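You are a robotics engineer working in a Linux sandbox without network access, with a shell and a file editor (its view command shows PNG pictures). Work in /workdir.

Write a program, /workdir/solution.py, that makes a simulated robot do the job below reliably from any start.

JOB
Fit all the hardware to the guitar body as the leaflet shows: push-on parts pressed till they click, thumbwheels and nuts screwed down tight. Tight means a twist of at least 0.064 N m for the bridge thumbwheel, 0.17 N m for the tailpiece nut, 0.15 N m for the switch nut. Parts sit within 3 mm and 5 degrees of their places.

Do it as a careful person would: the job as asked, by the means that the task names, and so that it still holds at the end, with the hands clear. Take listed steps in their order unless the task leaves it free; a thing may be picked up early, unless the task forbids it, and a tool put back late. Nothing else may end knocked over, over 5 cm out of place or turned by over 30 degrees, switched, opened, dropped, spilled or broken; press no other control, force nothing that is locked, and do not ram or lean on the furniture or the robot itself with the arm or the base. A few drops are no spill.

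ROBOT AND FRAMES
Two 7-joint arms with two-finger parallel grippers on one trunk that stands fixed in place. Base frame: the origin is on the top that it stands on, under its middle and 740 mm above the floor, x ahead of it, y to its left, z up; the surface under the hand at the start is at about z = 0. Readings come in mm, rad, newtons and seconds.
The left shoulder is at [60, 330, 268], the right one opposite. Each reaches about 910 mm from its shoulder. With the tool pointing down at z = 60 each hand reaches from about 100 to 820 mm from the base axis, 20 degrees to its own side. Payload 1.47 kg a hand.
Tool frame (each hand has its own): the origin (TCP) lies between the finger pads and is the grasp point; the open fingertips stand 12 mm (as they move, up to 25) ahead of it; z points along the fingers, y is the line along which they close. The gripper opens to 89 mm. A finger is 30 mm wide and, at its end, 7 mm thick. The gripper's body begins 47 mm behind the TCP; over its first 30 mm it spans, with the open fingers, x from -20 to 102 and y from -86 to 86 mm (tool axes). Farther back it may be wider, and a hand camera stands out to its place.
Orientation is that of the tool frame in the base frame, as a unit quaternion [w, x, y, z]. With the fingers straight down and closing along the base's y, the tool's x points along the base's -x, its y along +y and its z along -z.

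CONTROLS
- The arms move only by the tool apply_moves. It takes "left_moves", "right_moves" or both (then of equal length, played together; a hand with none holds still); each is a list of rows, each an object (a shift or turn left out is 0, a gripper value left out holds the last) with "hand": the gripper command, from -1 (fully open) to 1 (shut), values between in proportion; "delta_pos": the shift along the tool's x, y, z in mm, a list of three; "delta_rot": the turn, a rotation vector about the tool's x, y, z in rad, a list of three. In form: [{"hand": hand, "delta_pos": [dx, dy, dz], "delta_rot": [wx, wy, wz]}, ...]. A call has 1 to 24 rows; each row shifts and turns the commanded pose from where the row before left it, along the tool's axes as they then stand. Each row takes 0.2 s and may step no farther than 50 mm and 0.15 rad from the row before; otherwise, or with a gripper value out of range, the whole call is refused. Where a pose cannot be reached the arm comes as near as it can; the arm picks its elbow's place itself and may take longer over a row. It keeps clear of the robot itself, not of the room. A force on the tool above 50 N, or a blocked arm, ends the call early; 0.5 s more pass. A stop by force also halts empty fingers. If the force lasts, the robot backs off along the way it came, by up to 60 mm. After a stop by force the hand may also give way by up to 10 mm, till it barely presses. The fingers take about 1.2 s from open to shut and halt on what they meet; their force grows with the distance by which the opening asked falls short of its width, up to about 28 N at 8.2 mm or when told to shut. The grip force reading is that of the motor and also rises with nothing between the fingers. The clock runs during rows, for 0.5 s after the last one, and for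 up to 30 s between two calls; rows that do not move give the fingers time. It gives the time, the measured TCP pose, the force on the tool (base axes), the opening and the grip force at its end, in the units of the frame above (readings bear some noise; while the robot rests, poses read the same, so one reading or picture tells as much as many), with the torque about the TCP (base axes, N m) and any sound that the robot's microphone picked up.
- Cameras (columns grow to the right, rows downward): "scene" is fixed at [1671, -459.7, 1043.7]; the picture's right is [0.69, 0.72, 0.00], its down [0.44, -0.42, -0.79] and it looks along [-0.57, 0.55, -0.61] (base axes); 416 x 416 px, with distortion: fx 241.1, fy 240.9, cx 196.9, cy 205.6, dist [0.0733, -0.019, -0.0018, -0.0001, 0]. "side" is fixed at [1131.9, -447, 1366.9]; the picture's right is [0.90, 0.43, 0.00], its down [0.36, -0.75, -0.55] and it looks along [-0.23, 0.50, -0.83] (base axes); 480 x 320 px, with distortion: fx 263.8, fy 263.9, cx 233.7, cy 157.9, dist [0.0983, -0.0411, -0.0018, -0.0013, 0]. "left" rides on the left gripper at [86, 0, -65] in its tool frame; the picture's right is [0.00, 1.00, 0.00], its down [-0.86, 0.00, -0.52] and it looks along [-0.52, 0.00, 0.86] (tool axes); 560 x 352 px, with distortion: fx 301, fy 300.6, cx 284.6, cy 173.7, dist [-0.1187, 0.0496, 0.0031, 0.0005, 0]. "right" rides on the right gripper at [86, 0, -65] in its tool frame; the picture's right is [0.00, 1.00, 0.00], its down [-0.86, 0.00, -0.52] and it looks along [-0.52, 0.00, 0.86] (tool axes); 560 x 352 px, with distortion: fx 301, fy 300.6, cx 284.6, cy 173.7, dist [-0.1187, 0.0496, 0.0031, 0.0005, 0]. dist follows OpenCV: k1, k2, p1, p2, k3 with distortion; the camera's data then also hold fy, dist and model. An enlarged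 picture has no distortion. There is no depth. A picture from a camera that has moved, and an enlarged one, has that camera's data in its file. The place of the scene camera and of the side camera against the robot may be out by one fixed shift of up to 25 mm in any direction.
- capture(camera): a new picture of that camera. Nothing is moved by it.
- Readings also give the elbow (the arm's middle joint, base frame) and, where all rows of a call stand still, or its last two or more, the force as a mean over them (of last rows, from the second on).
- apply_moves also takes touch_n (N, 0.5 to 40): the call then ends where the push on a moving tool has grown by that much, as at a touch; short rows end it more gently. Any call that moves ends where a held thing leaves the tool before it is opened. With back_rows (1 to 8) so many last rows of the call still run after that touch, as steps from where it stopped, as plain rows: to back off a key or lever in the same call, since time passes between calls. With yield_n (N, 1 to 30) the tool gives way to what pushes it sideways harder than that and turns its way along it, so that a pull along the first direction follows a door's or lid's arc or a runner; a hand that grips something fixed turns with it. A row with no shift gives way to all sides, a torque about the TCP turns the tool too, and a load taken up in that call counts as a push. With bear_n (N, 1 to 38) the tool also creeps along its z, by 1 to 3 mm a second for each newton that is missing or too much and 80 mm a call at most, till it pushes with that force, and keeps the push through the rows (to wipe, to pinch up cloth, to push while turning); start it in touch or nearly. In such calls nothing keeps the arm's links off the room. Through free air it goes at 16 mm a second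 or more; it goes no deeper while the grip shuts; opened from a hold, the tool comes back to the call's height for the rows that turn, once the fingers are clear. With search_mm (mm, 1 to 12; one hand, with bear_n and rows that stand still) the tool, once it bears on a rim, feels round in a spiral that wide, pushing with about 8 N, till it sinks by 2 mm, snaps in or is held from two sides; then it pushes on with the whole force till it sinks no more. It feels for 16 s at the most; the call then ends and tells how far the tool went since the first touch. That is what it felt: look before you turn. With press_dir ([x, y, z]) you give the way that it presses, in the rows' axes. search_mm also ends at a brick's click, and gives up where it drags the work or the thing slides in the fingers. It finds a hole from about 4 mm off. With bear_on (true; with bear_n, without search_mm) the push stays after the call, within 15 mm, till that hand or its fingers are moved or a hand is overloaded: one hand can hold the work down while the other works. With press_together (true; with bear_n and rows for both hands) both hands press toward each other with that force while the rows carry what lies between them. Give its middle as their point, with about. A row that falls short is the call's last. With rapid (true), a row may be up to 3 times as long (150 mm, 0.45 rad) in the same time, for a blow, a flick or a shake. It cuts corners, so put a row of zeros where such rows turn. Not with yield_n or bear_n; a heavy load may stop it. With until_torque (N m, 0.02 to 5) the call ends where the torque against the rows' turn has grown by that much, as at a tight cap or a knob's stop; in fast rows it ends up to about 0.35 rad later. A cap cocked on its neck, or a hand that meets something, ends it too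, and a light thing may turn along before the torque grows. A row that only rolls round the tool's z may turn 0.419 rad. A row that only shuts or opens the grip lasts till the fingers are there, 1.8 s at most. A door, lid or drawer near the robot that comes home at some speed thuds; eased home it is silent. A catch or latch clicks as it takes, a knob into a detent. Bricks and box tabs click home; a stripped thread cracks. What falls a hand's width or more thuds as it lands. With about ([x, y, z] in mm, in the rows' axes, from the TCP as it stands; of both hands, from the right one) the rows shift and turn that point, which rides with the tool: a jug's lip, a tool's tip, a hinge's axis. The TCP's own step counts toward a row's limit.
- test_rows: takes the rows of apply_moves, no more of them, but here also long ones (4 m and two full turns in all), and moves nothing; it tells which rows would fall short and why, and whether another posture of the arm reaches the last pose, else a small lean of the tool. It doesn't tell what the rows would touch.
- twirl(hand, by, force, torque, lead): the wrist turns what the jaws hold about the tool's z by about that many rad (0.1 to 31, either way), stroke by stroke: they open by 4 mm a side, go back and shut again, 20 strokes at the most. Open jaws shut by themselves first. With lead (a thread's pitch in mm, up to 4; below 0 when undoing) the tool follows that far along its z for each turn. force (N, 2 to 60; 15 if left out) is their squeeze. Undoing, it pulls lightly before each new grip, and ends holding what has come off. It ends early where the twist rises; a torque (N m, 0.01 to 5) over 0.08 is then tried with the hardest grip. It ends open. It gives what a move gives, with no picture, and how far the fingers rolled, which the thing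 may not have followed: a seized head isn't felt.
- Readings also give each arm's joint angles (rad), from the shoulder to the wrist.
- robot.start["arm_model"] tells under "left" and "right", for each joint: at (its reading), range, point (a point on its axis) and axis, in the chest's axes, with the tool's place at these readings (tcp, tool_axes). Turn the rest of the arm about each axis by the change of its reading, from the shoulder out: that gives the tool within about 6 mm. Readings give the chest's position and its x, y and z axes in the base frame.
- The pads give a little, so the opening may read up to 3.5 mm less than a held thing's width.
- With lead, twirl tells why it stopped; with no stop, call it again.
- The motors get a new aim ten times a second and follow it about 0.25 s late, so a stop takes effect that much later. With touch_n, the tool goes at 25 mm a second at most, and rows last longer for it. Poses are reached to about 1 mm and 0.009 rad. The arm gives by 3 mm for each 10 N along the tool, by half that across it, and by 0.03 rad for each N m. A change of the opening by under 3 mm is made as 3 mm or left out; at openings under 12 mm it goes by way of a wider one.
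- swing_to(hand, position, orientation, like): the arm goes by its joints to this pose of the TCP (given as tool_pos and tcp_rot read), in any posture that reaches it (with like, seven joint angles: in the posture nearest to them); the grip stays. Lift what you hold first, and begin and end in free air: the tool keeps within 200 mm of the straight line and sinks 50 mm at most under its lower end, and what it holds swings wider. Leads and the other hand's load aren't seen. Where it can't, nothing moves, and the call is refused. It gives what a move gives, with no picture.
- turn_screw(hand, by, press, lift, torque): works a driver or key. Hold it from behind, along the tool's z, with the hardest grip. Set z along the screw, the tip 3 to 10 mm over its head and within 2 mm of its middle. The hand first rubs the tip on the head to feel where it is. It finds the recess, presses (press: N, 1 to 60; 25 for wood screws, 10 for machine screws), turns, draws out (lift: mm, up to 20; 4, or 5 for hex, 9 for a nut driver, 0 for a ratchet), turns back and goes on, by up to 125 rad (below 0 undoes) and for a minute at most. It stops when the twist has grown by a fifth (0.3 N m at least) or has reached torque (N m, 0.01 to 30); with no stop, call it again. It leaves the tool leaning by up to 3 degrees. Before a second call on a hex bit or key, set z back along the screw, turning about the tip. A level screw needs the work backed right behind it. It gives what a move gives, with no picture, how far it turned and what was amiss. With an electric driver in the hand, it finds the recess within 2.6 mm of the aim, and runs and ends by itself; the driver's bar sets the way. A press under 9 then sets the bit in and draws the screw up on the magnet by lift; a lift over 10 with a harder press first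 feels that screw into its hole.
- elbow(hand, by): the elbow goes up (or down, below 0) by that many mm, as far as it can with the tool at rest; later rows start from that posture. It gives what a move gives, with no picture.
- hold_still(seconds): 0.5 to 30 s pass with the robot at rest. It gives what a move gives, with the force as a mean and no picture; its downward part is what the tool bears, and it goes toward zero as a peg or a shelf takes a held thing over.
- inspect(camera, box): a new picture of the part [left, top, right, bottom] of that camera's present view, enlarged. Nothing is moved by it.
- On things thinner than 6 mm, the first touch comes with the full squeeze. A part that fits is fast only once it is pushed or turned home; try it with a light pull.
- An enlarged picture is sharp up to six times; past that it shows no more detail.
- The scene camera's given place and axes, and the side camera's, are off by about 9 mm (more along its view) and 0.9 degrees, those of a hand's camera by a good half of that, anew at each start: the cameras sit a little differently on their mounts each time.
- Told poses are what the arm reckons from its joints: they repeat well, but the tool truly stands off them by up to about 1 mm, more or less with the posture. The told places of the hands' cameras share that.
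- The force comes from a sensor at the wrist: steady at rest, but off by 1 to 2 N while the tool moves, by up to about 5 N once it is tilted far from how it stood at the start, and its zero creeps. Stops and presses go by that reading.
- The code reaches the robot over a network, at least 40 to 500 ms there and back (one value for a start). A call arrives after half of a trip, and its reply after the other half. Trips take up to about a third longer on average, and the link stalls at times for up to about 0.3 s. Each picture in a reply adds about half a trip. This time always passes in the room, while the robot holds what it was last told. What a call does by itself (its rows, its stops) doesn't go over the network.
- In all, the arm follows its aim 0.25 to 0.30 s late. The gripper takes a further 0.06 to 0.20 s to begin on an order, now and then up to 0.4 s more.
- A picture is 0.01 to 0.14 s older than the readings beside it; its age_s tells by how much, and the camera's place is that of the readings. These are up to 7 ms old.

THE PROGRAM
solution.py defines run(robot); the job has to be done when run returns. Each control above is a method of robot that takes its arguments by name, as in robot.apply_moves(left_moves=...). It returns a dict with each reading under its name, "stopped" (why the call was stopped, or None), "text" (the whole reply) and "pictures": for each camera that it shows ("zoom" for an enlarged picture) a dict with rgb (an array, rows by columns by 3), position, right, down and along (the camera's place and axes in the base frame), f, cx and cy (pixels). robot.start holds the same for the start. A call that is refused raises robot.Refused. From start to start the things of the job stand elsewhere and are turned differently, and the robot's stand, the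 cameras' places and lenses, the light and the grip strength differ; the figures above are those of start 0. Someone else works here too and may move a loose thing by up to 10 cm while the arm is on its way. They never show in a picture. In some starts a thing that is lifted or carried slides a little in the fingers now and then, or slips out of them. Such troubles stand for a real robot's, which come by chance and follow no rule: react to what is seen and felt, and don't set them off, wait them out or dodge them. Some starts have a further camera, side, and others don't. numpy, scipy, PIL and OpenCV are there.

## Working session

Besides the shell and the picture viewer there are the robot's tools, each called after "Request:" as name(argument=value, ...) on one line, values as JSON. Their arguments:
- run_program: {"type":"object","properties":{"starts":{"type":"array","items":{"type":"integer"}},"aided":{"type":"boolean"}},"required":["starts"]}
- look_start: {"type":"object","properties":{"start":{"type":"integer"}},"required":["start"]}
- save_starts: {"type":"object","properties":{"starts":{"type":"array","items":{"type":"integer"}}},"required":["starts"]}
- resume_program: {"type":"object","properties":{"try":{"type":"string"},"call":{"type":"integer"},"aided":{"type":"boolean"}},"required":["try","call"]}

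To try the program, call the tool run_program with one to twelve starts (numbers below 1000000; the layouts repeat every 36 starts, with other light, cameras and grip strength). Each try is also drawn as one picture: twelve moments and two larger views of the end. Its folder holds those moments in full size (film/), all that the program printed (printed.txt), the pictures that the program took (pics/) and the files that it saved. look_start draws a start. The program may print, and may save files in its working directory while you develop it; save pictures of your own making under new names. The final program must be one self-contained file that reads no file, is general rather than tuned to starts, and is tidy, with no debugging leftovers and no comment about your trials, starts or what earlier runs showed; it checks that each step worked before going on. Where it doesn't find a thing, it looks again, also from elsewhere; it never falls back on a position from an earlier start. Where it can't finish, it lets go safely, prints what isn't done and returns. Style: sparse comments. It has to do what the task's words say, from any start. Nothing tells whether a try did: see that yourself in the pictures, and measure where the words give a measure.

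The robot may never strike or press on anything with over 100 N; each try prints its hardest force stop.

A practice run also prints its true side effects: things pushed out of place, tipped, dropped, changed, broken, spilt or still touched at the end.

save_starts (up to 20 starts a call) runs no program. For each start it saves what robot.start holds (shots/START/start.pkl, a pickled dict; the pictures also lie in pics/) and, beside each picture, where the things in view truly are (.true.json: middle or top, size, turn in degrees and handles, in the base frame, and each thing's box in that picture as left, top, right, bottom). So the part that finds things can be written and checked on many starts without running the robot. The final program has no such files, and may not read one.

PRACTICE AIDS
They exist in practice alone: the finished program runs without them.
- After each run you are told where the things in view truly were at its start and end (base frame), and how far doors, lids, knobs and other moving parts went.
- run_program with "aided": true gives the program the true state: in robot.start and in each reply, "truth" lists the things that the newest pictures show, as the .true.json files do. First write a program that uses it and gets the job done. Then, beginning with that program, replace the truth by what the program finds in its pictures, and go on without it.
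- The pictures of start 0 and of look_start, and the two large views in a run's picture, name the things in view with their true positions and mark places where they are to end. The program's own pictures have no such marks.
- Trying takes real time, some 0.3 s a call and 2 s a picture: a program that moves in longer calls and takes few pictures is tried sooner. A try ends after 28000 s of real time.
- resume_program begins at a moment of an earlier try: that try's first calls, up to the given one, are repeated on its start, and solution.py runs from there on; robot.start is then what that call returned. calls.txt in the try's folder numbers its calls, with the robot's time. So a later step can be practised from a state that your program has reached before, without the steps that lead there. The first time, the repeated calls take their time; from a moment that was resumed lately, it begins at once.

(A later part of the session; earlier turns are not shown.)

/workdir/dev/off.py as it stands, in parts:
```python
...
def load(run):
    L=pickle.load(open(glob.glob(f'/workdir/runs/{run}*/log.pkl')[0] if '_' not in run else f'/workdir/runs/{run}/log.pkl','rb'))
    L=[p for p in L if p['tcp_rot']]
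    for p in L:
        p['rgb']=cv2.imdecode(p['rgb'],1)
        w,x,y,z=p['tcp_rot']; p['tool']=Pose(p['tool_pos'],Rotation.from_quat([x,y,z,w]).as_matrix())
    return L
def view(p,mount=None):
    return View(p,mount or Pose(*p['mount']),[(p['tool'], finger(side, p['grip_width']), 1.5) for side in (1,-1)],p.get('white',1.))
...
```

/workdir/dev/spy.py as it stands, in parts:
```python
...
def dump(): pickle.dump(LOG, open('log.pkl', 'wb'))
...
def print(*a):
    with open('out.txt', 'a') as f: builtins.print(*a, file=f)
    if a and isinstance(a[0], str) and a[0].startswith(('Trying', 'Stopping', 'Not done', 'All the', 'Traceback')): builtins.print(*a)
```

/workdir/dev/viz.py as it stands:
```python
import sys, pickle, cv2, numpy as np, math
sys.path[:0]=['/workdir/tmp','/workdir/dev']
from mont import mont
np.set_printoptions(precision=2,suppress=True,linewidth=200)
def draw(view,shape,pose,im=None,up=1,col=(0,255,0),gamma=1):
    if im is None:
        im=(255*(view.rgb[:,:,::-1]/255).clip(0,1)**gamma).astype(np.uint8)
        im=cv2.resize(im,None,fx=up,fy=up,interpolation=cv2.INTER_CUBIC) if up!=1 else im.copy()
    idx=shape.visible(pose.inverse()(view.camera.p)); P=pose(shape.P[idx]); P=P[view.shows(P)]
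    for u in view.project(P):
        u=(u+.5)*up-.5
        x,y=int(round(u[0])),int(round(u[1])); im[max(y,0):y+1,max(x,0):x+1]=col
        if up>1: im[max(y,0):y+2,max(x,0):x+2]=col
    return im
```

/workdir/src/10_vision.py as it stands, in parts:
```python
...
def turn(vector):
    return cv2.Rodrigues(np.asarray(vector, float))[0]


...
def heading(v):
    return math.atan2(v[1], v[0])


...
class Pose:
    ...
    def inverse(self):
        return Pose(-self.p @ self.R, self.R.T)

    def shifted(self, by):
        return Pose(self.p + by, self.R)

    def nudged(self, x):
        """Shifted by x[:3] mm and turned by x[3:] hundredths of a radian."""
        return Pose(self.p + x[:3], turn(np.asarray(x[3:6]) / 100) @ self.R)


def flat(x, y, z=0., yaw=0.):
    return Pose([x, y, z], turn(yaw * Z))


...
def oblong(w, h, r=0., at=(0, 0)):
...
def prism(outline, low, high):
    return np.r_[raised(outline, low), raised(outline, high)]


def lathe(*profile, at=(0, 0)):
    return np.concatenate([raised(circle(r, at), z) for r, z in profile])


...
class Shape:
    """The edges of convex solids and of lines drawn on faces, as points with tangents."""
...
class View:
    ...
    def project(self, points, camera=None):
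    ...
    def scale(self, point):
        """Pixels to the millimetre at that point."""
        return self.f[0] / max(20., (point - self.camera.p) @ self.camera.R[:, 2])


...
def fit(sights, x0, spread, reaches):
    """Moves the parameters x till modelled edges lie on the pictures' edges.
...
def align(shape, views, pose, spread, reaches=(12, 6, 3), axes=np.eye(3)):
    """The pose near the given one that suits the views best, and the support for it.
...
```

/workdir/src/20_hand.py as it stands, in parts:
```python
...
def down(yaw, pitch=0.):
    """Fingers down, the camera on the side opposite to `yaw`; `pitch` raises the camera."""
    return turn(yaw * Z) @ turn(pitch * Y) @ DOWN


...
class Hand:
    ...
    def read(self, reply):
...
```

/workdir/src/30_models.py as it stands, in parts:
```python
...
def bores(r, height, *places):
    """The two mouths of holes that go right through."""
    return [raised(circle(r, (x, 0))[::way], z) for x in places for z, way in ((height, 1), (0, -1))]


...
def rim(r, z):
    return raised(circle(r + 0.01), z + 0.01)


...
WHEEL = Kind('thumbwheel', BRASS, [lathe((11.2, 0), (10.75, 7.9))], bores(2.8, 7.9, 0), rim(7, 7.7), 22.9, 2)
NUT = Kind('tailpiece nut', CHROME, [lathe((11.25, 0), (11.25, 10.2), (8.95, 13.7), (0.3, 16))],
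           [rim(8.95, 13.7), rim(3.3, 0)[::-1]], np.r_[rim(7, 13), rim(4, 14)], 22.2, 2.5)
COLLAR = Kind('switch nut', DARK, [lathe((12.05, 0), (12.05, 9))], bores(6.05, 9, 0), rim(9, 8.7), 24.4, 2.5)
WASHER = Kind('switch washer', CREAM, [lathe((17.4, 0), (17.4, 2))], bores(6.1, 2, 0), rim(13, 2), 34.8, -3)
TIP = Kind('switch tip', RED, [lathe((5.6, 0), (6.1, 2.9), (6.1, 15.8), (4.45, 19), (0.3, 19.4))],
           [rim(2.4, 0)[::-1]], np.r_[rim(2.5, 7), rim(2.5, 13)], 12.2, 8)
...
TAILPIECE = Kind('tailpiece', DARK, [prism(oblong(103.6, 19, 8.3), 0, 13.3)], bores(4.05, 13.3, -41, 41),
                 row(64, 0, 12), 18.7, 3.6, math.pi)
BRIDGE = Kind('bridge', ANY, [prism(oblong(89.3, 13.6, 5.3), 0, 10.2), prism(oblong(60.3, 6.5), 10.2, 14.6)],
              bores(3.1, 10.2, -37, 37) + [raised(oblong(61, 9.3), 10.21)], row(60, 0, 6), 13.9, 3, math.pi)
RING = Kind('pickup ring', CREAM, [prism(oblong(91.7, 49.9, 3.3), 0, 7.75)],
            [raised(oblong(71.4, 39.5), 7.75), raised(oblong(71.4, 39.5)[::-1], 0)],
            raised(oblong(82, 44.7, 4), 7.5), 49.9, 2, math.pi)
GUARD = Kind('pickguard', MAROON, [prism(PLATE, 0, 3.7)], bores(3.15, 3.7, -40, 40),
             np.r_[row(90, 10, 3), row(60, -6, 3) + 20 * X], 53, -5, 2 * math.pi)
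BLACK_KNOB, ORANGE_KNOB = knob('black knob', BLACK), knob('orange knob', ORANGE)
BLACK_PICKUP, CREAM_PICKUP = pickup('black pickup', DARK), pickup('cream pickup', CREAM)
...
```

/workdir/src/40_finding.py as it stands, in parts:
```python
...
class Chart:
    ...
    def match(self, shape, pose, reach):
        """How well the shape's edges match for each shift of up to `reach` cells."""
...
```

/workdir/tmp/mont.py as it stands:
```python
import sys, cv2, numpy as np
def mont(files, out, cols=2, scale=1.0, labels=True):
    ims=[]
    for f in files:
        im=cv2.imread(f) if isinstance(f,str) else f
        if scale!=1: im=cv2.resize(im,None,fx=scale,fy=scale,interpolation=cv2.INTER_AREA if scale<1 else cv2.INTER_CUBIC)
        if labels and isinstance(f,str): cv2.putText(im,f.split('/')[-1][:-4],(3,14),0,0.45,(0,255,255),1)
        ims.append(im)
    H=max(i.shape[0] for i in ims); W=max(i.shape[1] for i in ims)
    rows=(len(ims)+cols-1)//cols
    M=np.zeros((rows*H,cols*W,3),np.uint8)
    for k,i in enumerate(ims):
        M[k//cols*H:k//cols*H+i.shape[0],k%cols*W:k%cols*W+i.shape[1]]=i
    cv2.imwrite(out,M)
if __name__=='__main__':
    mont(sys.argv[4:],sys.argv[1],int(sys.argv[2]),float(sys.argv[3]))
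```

View /workdir/tmp/a.png

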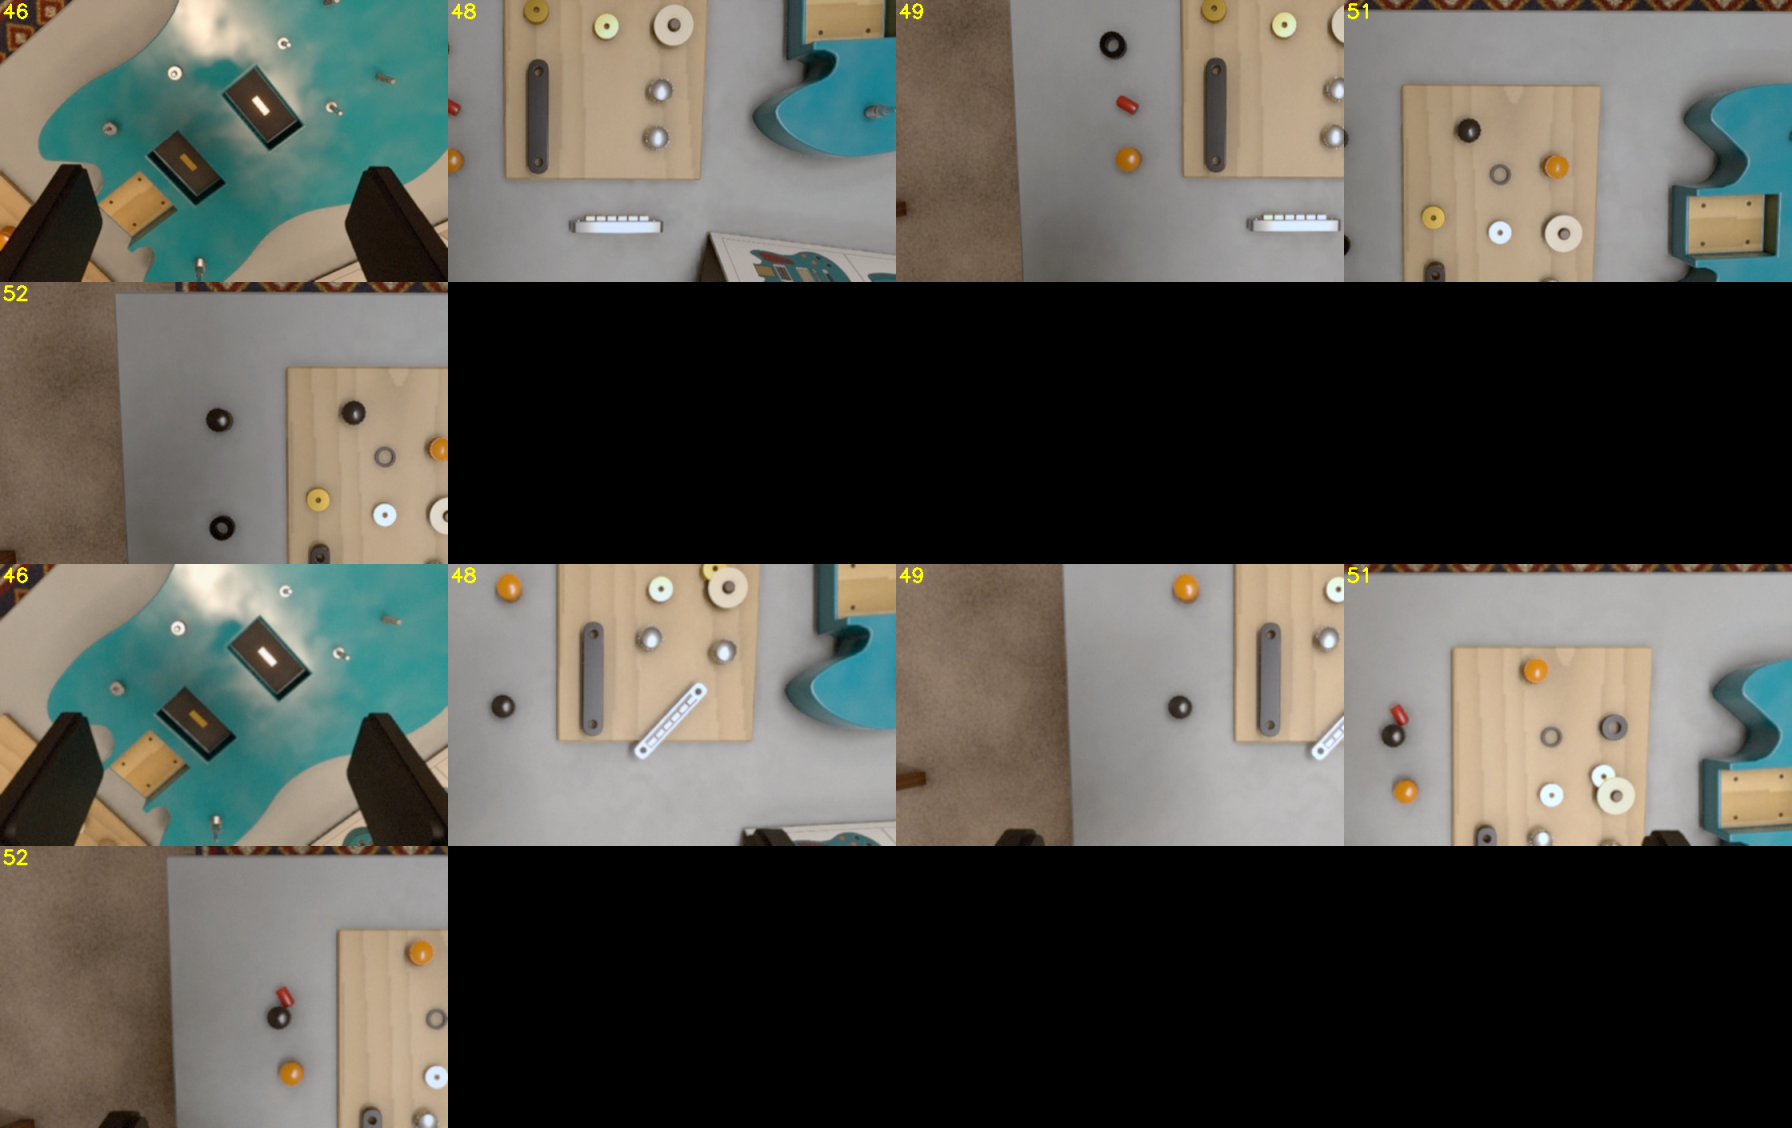

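```bash
cd /workdir; export OMP_NUM_THREADS=1 OPENBLAS_NUM_THREADS=1; cat > tmp/m1.py <<'E'
exec(open('/workdir/dev/off.py').read())
import re
NAMES={k.name:k for k in (WHEEL,NUT,COLLAR,WASHER,TIP,TAILPIECE,BRIDGE,RING,GUARD,BLACK_KNOB,ORANGE_KNOB,BLACK_PICKUP,CREAM_PICKUP)}
def instances(run):
    L=load(run); P={p['n']:p for p in L}; out=[]; cur=None
    for line in open(f'/workdir/runs/{run}/out.txt'):
        m=re.match(r'#(\d+) identify (.*?) ([\d.]+) \[.*?\] \[(.*?)\] tilt ([\d.]+)',line)
        if m:
            n=int(m[1]); cur=dict(run=run,kind=m[2],score=float(m[3]),mid=np.array(m[4].split(),float),tilt=float(m[5]),hover=P[n],above=P[max(k for k in P if k<n)]); continue
        if cur is None: continue
        m=re.match(r'#(\d+) grip own (\S+) .* roll (\S+)',line)
        if m and 'own' not in cur: cur.update(own=float(m[2]),roll=float(m[3]))
        m=re.match(r'  #(\d+) t=\d+ apply_moves (\w) +p=\[(.*?)\].* w=(\S+) g=(\S+)',line)
        if m and float(m[5])>15 and 'shut' not in cur and 'own' in cur: cur.update(shut=np.array(m[3].split(','),float),w=float(m[4]))
        m=re.match(r'#(\d+) held',line)
        if m and 'shut' in cur and 'held' not in cur:
            cur['held']=P[int(m[1])]; out.append(cur)
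    return out
if __name__=='__main__':
    I=[i for s in (0,4,14,27) for i in instances(f'021_start{s}')]
    for i in I:
        if i['score']<.55: continue
        sh=np.array([60,330 if i['held']['hand']=='left' else -330,268.]); h=i['roll']+heading(i['shut']-sh)
        i['tool']=Pose(i['shut'],down(h+math.pi))
        print(i['run'],i['kind'],i['held']['n'],i['held']['hand'][0],i['tilt'],i['own'],i['w'],i['tool'].inverse()(i['mid']))
    pickle.dump([i for i in I if i['score']>=.55],open('/workdir/tmp/inst.pkl','wb'))
E
python3 tmp/m1.py
```

```text
021_start0 thumbwheel 68 l 0.0 0.0 22.4 [ 0.46 -0.74 22.25]
021_start0 thumbwheel 125 r 0.0 0.0 22.4 [ 1.18 -0.2  23.15]
021_start0 tailpiece 176 r 0.0 0.0 18.7 [-0.5  -0.03 22.05]
021_start0 tailpiece nut 282 l 0.0 0.0 22.9 [-0.57 -0.18 19.2 ]
021_start4 thumbwheel 67 l 0.0 0.0 22.1 [-0.26  0.84 22.85]
021_start4 thumbwheel 103 l 0.0 0.0 22.1 [ 0.57 -0.45 22.15]
021_start4 tailpiece 140 l 0.0 0.0 18.8 [ 0.1   0.34 22.35]
021_start4 tailpiece nut 217 l 0.0 0.0 22.8 [ 0.04 -0.03 19.4 ]
021_start4 tailpiece nut 289 l 0.0 0.0 22.8 [-0.38  0.15 18.9 ]
021_start4 bridge 327 l 0.13 0.6 14.5 [24.23 -0.3  16.98]
021_start4 cream pickup 409 r 0.0 0.6 38.0 [21.59 -0.19 28.75]
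021_start4 black pickup 443 r 0.0 0.15 38.0 [10.91 -0.11 28.65]
021_start4 pickup ring 481 r 0.0 0.6 50.2 [-22.58  -0.02  20.32]
021_start4 pickup ring 513 r 0.0 0.0 50.2 [-0.07 -0.33 20.92]
021_start4 pickguard 551 r 0.0 0.0 53.1 [-27.89  -5.29  18.75]
021_start4 switch washer 592 l 0.0 0.0 34.6 [-0.1  -0.35 20.7 ]
021_start4 switch nut 669 l 0.0 0.0 24.1 [ 0.56  0.27 22.5 ]
021_start4 switch tip 701 l 0.0 0.0 12.5 [-0.27  0.13 23.1 ]
021_start4 black knob 850 r 0.0 0.0 22.8 [-0.12  0.16 18.7 ]
021_start4 black knob 879 r 0.0 0.0 22.8 [ 0.52 -0.29 18.7 ]
021_start4 black knob 970 r 0.0 0.0 22.8 [ 0.34 -0.97 17.8 ]
021_start4 orange knob 1075 l 0.0 0.6 22.8 [11.99 -0.09 18.  ]
021_start4 orange knob 1139 r 0.0 0.0 22.8 [ 0.53  0.56 17.7 ]
021_start4 orange knob 1171 r 0.0 0.0 22.8 [ 0.21 -0.33 18.8 ]
021_start4 orange knob 1203 r 0.0 0.0 22.8 [-0.61 -0.75 19.8 ]
021_start4 orange knob 1233 r 0.0 0.0 22.8 [-0.93 -0.14 18.9 ]
021_start4 orange knob 1257 r 0.0 0.0 22.8 [-0.03 -0.57 19.6 ]
021_start4 orange knob 1289 r 0.0 0.0 22.4 [-0.06 -0.2  19.5 ]
021_start14 thumbwheel 67 l 0.0 0.0 22.8 [ 1.04 -0.26 21.95]
021_start14 thumbwheel 97 l 0.0 0.0 22.8 [ 0.34 -0.29 23.25]
021_start14 tailpiece 132 l 0.0 0.0 18.8 [ 0.19 -0.41 21.75]
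021_start14 tailpiece nut 221 l 0.0 0.0 22.8 [ 0.21  0.07 19.3 ]
021_start14 tailpiece nut 288 l 0.0 0.0 22.8 [-0.28 -0.1  19.9 ]
021_start14 bridge 319 l 0.11 0.0 13.9 [ 1.46  0.04 19.91]
021_start14 cream pickup 400 r 0.0 0.6 38.0 [23.04 -0.15 27.95]
021_start14 black pickup 436 r 0.23 0.15 38.0 [10.08 -5.72 28.33]
021_start14 pickup ring 471 r 0.0 0.0 50.2 [-0.02 -0.37 21.02]
021_start14 pickup ring 505 r 0.0 0.0 50.2 [ 0.   -0.28 20.02]
021_start14 pickguard 543 r 0.0 0.0 52.8 [-28.77  -6.07  19.85]
021_start14 switch washer 586 l 0.0 0.0 34.6 [-0.34 -0.3  20.6 ]
021_start14 switch nut 666 l 0.0 0.15 24.4 [-3.94 -0.38 22.9 ]
021_start14 switch tip 725 l 1.57 -3.0 11.9 [-4.64 -0.07 22.9 ]
021_start14 black knob 877 r 0.0 0.0 22.8 [-0.19  0.03 17.9 ]
021_start14 black knob 901 r 0.0 0.0 22.8 [-0.33 -0.03 18.1 ]
021_start14 black knob 928 r 0.0 0.0 22.8 [ 0.43  0.4  19.2 ]
021_start14 black knob 956 r 0.0 0.0 22.4 [-0.02  0.75 19.6 ]
021_start14 black knob 984 r 0.0 0.0 22.8 [ 0.24 -0.13 18.4 ]
021_start14 black knob 1008 r 0.0 0.0 22.8 [ 0.01  0.31 18.3 ]
021_start27 thumbwheel 67 l 0.0 0.0 22.0 [-0.26 -0.65 22.25]
```

```bash
cd /workdir; export OMP_NUM_THREADS=1 OPENBLAS_NUM_THREADS=1; cat > tmp/m2.py <<'E'
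exec(open('/workdir/dev/off.py').read())
I=pickle.load(open('/workdir/tmp/inst.pkl','rb'))
def dome(r,z,top,n=3):
    h=top-z; R=(r*r+h*h)/(2*h)
    return [(round(q,3),top-(R-math.sqrt(R*R-q*q))) for q in np.linspace(r,0.3,n+1)]
def mk(name,a):
    if name=='knob':
        r0,h1,r1,h2,H=a; return Shape([lathe((r0,0),(r0,h1)),lathe((r1,h1),*dome(r1,h2,H))],step=1.),H
    if name=='nut':
        r0,h1,r1,r2,h2,H=a; return Shape([lathe((r0,0),(r0,h1)),lathe((r1,h1),*dome(r2,h2,H))],[rim(r2,h2)],step=1.),H
    if name in('wheel','collar'):
        r0,r1,H,b=a; return Shape([lathe((r0,0),(r1,H))],bores(b,H,0),step=1.),H
    if name=='tip':
        r0,h0,r1,h1,r2,h2,H=a; return Shape([lathe((r0,0),(r1,h0),(r1,h1),(r2,h2),(0.3,H))],step=1.),H
    if name=='tail':
        l,w,r,H,b,d=a; return Shape([prism(oblong(l,w,min(r,w/2)),0,H)],bores(b,H,-d,d),step=2.),H
SET={'knob':(('black knob','orange knob'),[11.3,12.5,11,15.5,19],18.8),'nut':(('tailpiece nut',),[11.3,10.3,9.5,9,13.7,16],16),
 'wheel':(('thumbwheel',),[11.2,10.75,7.6,2.8],7.9),'collar':(('switch nut',),[12.05,12,9,6.05],9),'tip':(('switch tip',),[5.6,2.9,6.1,15.8,4.45,19,19.4],19.4),
 'tail':(('tailpiece',),[103.6,19,8.3,13.3,4.05,41],13.3)}
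def prep(name):
    S=[]
    for i in I:
        if i['kind'] in SET[name][0] and i['tilt']==0:
            R=np.eye(3) if name!='tail' else turn(heading(i['tool'].R[:,0])*Z)
            S.append((i,Pose(i['mid']-SET[name][2]/2*Z,R),[view(i[k]) for k in ('above','hover','held')]))
    if name=='knob': S=S[:7]+S[-4:]
    return S
def one(shape,i,rest,V,x0=None):
    carry=i['held']['tool']@i['tool'].inverse(); ax=i['tool'].R
    cams=[v.told@Pose(*i['held']['mount']) for v in V]
    def at(x): return rest.nudged(np.r_[x[0],x[1],x[2],0,0,x[8]])
    sights=[(V[0],shape,lambda x:(at(x).shifted([x[6],x[7],0]),cams[0])),(V[1],shape,lambda x:(at(x),cams[1])),
            (V[2],shape,lambda x:(carry@at(x).nudged(np.r_[ax@x[3:6],0,0,x[9]]),cams[2]))]
    long=len(shape.planes)==1 and np.ptp(shape.P[:,0])>50
    x,s=fit(sights,np.zeros(10),[2,2,.25,.15,1,.2,.7,.7,3*long,3*long],(8,5,3,3))
    return x,s,sights
def score(name,a,S):
    shape,_=mk(name,a)
    return np.mean([one(shape,*s)[1] for s in S],0)
if __name__=='__main__':
  for name in sys.argv[1:]:
    S=prep(name); a=np.array(SET[name][1],float); W=np.array([.2,.3,.5])
    best=score(name,a,S); print(name,len(S),a,best,flush=True); best=best@W
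    for step in (.5,.25,.12):
        for it in range(4):
            moved=False
            for k in range(len(a)):
                for d in (step,-step):
                    b=a.copy(); b[k]+=d
                    try: s=score(name,b,S)@W
                    except Exception: continue
                    if s>best+1e-4: best,a,moved=s,b,True; break
            if not moved: break
        print(name,a,score(name,a,S),flush=True)
    shape,H=mk(name,a); ims=[]
    for s in S:
        x,sup,sights=one(shape,*s); print('  ',x,sup)
        if len(ims)<6:
          for v,_,pl in sights[1:]:
            pose=pl(x)[0]; cov=v.covers; v.covers=[]; im=draw(v,shape,pose,up=3,gamma=.6); v.covers=cov
            c=(v.project(pose(H/2*Z))*3).astype(int); r=int(v.scale(pose.p)*3*(17 if name!='tail' else 60))
            ims.append(cv2.resize(cv2.copyMakeBorder(im,r,r,r,r,0)[c[1]:c[1]+2*r,c[0]:c[0]+2*r],(300,300),interpolation=cv2.INTER_AREA))
    pickle.dump(ims+[ims[0]*0]*(6-len(ims)),open(f'/workdir/tmp/m2_{name}.pkl','wb'))
E
(timeout 560 python3 tmp/m2.py knob collar tip > tmp/o1.txt 2>&1 &) ; timeout 560 python3 tmp/m2.py nut wheel tail > tmp/o2.txt 2>&1; sleep 20; cat tmp/o1.txt tmp/o2.txt
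```

```text
knob 11 [11.3 12.5 11.  15.5 19. ] [0.75 0.66 0.54]
knob [10.8 12.  11.  15.5 19. ] [0.73 0.7  0.61]
knob [10.8  11.75 11.   15.5  19.  ] [0.73 0.69 0.61]
knob [10.92 11.63 11.   15.5  19.  ] [0.74 0.7  0.62]
   [ 0.23  0.23  0.19 -0.24  0.2  -0.46 -0.57  0.57  0.    0.  ] [0.76 0.66 0.62]
   [ 0.1  -0.01 -0.12 -0.25  1.04 -0.37 -0.4  -0.38  0.    0.  ] [0.74 0.67 0.63]
   [ 0.14  0.18 -0.03 -0.38  1.8  -0.33 -0.13  0.5   0.    0.  ] [0.69 0.71 0.55]
   [ 0.26  0.27 -0.2   0.01 -0.43  0.27  0.95  0.55  0.    0.  ] [0.82 0.7  0.59]
   [ 0.52  0.37  0.55 -0.3  -0.2  -0.52 -0.16 -0.13  0.    0.  ] [0.77 0.7  0.67]
   [ 0.63  0.2   0.25 -0.04  0.72 -0.08 -0.87  0.42  0.    0.  ] [0.8  0.68 0.69]
   [ 0.5   0.65  0.65 -0.19  1.02 -0.44 -0.31  0.1   0.    0.  ] [0.74 0.67 0.68]
   [-0.09  0.03 -0.39 -0.1   1.21  0.04 -0.52 -0.02  0.    0.  ] [0.75 0.73 0.56]
   [ 0.04  0.14 -0.19  0.04  0.14  0.16 -0.46 -0.64  0.    0.  ] [0.67 0.73 0.62]
   [ 0.01  0.09 -0.28  0.27  1.41  0.58 -0.02 -0.18  0.    0.  ] [0.67 0.68 0.6 ]
   [-0.06  0.04 -0.34  0.03  0.52  0.25 -0.13  0.14  0.    0.  ] [0.7  0.71 0.6 ]
collar 2 [12.05 12.    9.    6.05] [0.83 0.79 0.58]
collar [11.55 12.    8.5   6.05] [0.83 0.72 0.69]
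collar [11.8  12.25  8.25  6.05] [0.91 0.73 0.73]
collar [12.16 12.25  7.77  6.05] [0.91 0.77 0.73]
   [-0.32 -0.12  0.04 -0.15 -0.05 -0.05  0.05  0.44  0.    0.  ] [0.92 0.81 0.72]
   [-0.04 -0.45  0.09  0.18 -0.49  0.15 -0.37  0.02  0.    0.  ] [0.89 0.72 0.73]
tip 1 [ 5.6   2.9   6.1  15.8   4.45 19.   19.4 ] [0.84 0.78 0.65]
tip [ 5.1   2.4   6.1  15.8   4.45 19.   19.4 ] [0.84 0.83 0.71]
tip [ 5.1   2.4   6.35 14.8   4.45 19.25 19.4 ] [0.93 0.85 0.71]
tip [ 5.1   2.52  6.35 14.68  4.45 19.25 19.4 ] [0.93 0.86 0.72]
   [-0.12  0.04 -0.43  0.23 -0.41  0.49 -0.28 -0.25  0.    0.  ] [0.93 0.86 0.72]
nut 5 [11.3 10.3  9.5  9.  13.7 16. ] [0.61 0.63 0.62]
nut [10.8  9.8 11.   9.  13.2 16. ] [0.65 0.69 0.72]
nut [11.05  9.8  11.25  9.   12.95 16.  ] [0.65 0.66 0.75]
nut [11.05  9.92 11.25  9.   13.07 16.  ] [0.65 0.66 0.75]
   [-0.25  0.19 -0.1  -0.14  1.16 -0.1   0.31 -0.3   0.    0.  ] [0.61 0.67 0.67]
   [-0.41  0.06 -0.44  0.47  0.32  0.67  0.22 -0.6   0.    0.  ] [0.68 0.74 0.75]
   [-0.35  0.19 -0.14 -0.03 -0.38 -0.15 -0.27  0.21  0.    0.  ] [0.67 0.64 0.8 ]
   [-0.47  0.03 -0.25 -0.33  0.02 -0.1   0.51 -0.36  0.    0.  ] [0.63 0.61 0.75]
   [-0.26  0.18  0.01 -0.17  0.34 -0.28  0.82 -0.13  0.    0.  ] [0.66 0.65 0.77]
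wheel 7 [11.2  10.75  7.6   2.8 ] [0.96 0.78 0.86]
wheel [11.2  10.75  7.1   2.8 ] [0.96 0.77 0.88]
wheel [11.2  10.75  7.35  2.8 ] [0.96 0.78 0.88]
wheel [11.08 10.75  7.47  2.8 ] [0.97 0.78 0.88]
   [ 0.06  0.37  0.98 -0.39  0.6  -0.23 -0.37  0.63  0.    0.  ] [0.97 0.87 0.8 ]
   [-0.04 -0.02  0.2  -0.24  0.19 -0.39 -0.1  -0.36  0.    0.  ] [0.98 0.8  0.87]
   [-0.01 -0.13 -0.07  0.38 -1.36  0.51  1.44  0.12  0.    0.  ] [0.97 0.86 0.9 ]
   [-0.03  0.02  0.06  0.11  1.28  0.22 -0.74  0.59  0.    0.  ] [0.98 0.72 0.89]
   [ 0.08  0.03  0.08  0.    0.67  0.23  1.02 -0.35  0.    0.  ] [0.97 0.6  0.9 ]
   [ 0.05 -0.01  0.46 -0.34  0.06 -0.5   0.13  0.18  0.    0.  ] [0.98 0.83 0.93]
   [-0.09 -0.05  0.11 -0.17  1.91 -0.04  0.62 -0.32  0.    0.  ] [0.95 0.81 0.86]
tail 3 [103.6   19.     8.3   13.3    4.05  41.  ] [0.83 0.76 0.68]
tail [103.1   18.5    8.8   13.3    4.05  41.  ] [0.87 0.82 0.75]
tail [103.1   18.25   8.8   13.3    4.05  41.  ] [0.87 0.81 0.76]
tail [103.1   18.25   8.8   13.3    4.17  41.  ] [0.87 0.82 0.77]
   [-0.05  0.68  0.13  0.22 -0.38  0.13  0.02 -0.58  0.34 -1.46] [0.86 0.8  0.66]
   [-0.04 -0.02 -0.3  -0.23  0.23 -0.06 -0.26 -0.89 -0.62  0.66] [0.86 0.85 0.82]
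   [ 0.07 -0.05 -0.25 -0.19  0.97 -0.08  0.35  0.09  0.03  0.22] [0.89 0.82 0.82]
```

```bash
cd /workdir; python3 - <<'E'
import sys,pickle; sys.path[:0]=['/workdir/tmp']
from mont import mont
ims=[]
for n in ('knob','nut','wheel','collar'): ims+=pickle.load(open(f'tmp/m2_{n}.pkl','rb'))[:6]
mont(ims,'tmp/a.png',6,1)
E
```

```text
(no output)
```

View /workdir/tmp/a.png

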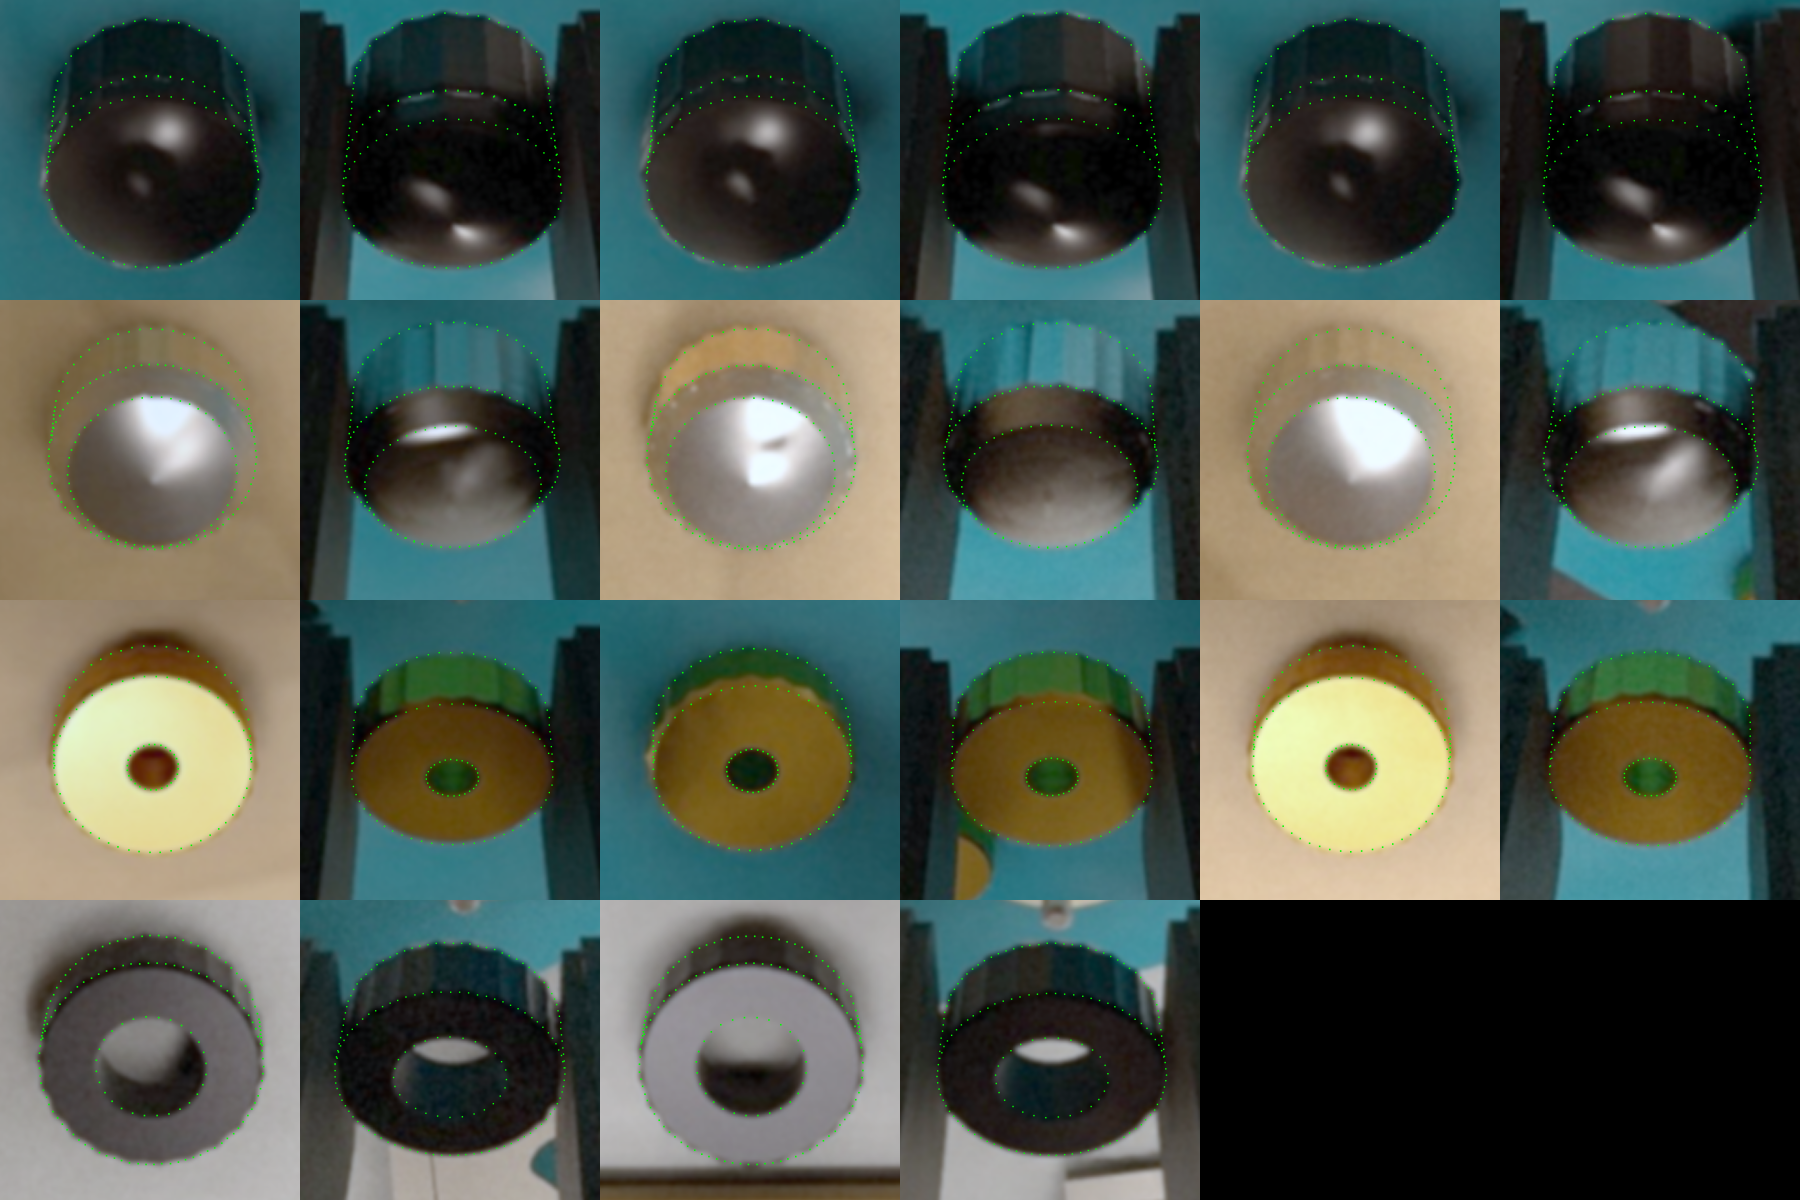

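```bash
cd /workdir; export OMP_NUM_THREADS=1 OPENBLAS_NUM_THREADS=1; cat > tmp/m3.py <<'E'
exec(open('/workdir/dev/off.py').read())
import re
ims=[]
for run in ('021_start4','021_start14','021_start0'):
    P={p['n']:p for p in load(run)}; seat=None; lastheld=None
    for line in open(f'/workdir/runs/{run}/out.txt'):
        m=re.match(r'#(\d+) == (.*?) \[(.*?)\]',line)
        if m: name=m[2]; at=np.array(m[3].split(),float)[:2]
        m=re.match(r'#(\d+) held',line)
        if m: lastheld=int(m[1])
        m=re.match(r'#(\d+) guitar \[(.*?)\] (\S+)',line)
        if m and int(m[1])==lastheld:
            g=flat(*np.array(m[2].split(),float),math.radians(float(m[3]))); p=P[lastheld]; v=view(p)
            prof={'thumbwheel':((2.35,43),(2.35,61.7),(1.45,63.1)),'tailpiece nut':((2.9,56),(2.9,63.5),(1.8,65.2)),'black knob':((3,44),(3,54.3),(2,55.8)),'orange knob':((3,44),(3,54.3),(2,55.8)),'switch tip':((2,58),(2,68.8),(1.27,70)),'switch nut':((2,58),(2,68.8),(1.27,70))}.get(name)
            if not prof: continue
            sh=Shape([lathe(*prof,at=at)],step=.5)
            q,s=align(sh,[v],g,[2,2,0,0,0,0],(8,5,3))
            print(run,lastheld,p['hand'][0],name,at,'guitar frame',(q.p-g.p)@g.R,'tool',((q.p-g.p)@p['tool'].R)[:2],round(s,2))
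            if len(ims)<18 and run=='021_start4':
                im=draw(v,sh,g,up=4,gamma=.6); c=(v.project(g([*at,prof[-1][1]-6]))*4).astype(int); r=int(v.scale(g([*at,55]))*4*13)
                im=cv2.resize(cv2.copyMakeBorder(im,r,r,r,r,0)[c[1]:c[1]+2*r,c[0]:c[0]+2*r],(300,300),interpolation=cv2.INTER_AREA); cv2.putText(im,str(lastheld),(3,22),0,.8,(0,255,255),2); ims.append(im)
mont(ims,'tmp/a.png',6,1)
E
python3 tmp/m3.py
```

```text
021_start4 67 l thumbwheel [-76.  37.] guitar frame [ 0.15 -0.02  0.  ] tool [-0.09 -0.12] 0.73
021_start4 103 l thumbwheel [-76. -37.] guitar frame [-0.65  0.38  0.  ] tool [0.19 0.73] 0.69
021_start4 217 l tailpiece nut [-124.   41.] guitar frame [ 0.26 -0.13  0.  ] tool [-0.09 -0.28] 0.78
021_start4 289 l tailpiece nut [-124.  -41.] guitar frame [-0.4  -0.12  0.  ] tool [0.37 0.2 ] 0.81
021_start4 669 l switch nut [128.  90.] guitar frame [-0.22 -0.5   0.  ] tool [ 0.54 -0.06] 0.65
021_start4 701 l switch tip [128.  90.] guitar frame [ 0.09 -0.11  0.  ] tool [ 0.05 -0.13] 0.74
021_start4 780 l switch tip [128.  90.] guitar frame [ 0.06 -0.15  0.  ] tool [ 0.1  -0.13] 0.77
021_start4 850 r black knob [-158.  -82.] guitar frame [-0.14 -0.07  0.  ] tool [0.03 0.15] 0.78
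021_start4 879 r black knob [-158.  -82.] guitar frame [-0.07  0.01  0.  ] tool [-0.03  0.07] 0.81
021_start4 883 r black knob [-158.  -82.] guitar frame [-0.06  0.25  0.  ] tool [-0.25 -0.  ] 0.76
021_start4 970 r black knob [-132. -121.] guitar frame [-0.1   0.09  0.  ] tool [-0.11  0.08] 0.77
021_start4 1075 l orange knob [-100.  -87.] guitar frame [-0.35 -0.32  0.  ] tool [0.47 0.03] 0.64
021_start4 1139 r orange knob [ -72. -122.] guitar frame [-0.21 -0.07  0.  ] tool [-0.04  0.22] 0.72
021_start4 1143 r orange knob [ -72. -122.] guitar frame [-0.05  0.05  0.  ] tool [-0.06  0.02] 0.71
021_start4 1171 r orange knob [ -72. -122.] guitar frame [-0.06  0.08  0.  ] tool [-0.1   0.01] 0.68
021_start4 1175 r orange knob [ -72. -122.] guitar frame [0.02 0.06 0.  ] tool [-0.05 -0.05] 0.74
021_start4 1203 r orange knob [ -72. -122.] guitar frame [-0.04 -0.02  0.  ] tool [-0.    0.04] 0.68
021_start4 1257 r orange knob [ -72. -122.] guitar frame [-0.12 -0.01  0.  ] tool [-0.05  0.11] 0.75
021_start4 1261 r orange knob [ -72. -122.] guitar frame [-0.02  0.11  0.  ] tool [-0.1  -0.04] 0.79
021_start4 1289 r orange knob [ -72. -122.] guitar frame [-0.09 -0.04  0.  ] tool [-0.   0.1] 0.72
021_start4 1293 r orange knob [ -72. -122.] guitar frame [0.01 0.03 0.  ] tool [-0.02 -0.02] 0.78
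021_start14 67 l thumbwheel [-76.  37.] guitar frame [ 0.02 -0.22  0.  ] tool [ 0.14 -0.17] 0.62
021_start14 97 l thumbwheel [-76. -37.] guitar frame [0.09 0.25 0.  ] tool [-0.26  0.05] 0.74
021_start14 221 l tailpiece nut [-124.   41.] guitar frame [0.16 0.03 0.  ] tool [-0.13 -0.09] 0.76
021_start14 288 l tailpiece nut [-124.  -41.] guitar frame [0.09 0.24 0.  ] tool [-0.24  0.1 ] 0.77
021_start14 666 l switch nut [128.  90.] guitar frame [-0.02 -0.14  0.  ] tool [ 0.14 -0.02] 0.66
021_start14 725 l switch tip [128.  90.] guitar frame [ 0.26 -0.07  0.  ] tool [-0.05 -0.23] 0.71
021_start14 808 l switch tip [128.  90.] guitar frame [ 0.57 -0.33  0.  ] tool [-0.06 -0.63] 0.72
021_start14 901 r black knob [-158.  -82.] guitar frame [ 0.04 -0.05  0.  ] tool [ 0.06 -0.03] 0.8
021_start14 928 r black knob [-158.  -82.] guitar frame [ 0.03 -0.01  0.  ] tool [ 0.02 -0.03] 0.78
021_start14 956 r black knob [-158.  -82.] guitar frame [ 0.07 -0.02  0.  ] tool [ 0.04 -0.06] 0.8
021_start0 68 l thumbwheel [-76.  37.] guitar frame [ 0.18 -0.04  0.  ] tool [-0.1  -0.16] 0.73
021_start0 125 r thumbwheel [-76. -37.] guitar frame [ 0.16 -0.21  0.  ] tool [ 0.24 -0.11] 0.72
021_start0 282 l tailpiece nut [-124.   41.] guitar frame [0.4  0.06 0.  ] tool [-0.32 -0.24] 0.79
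```

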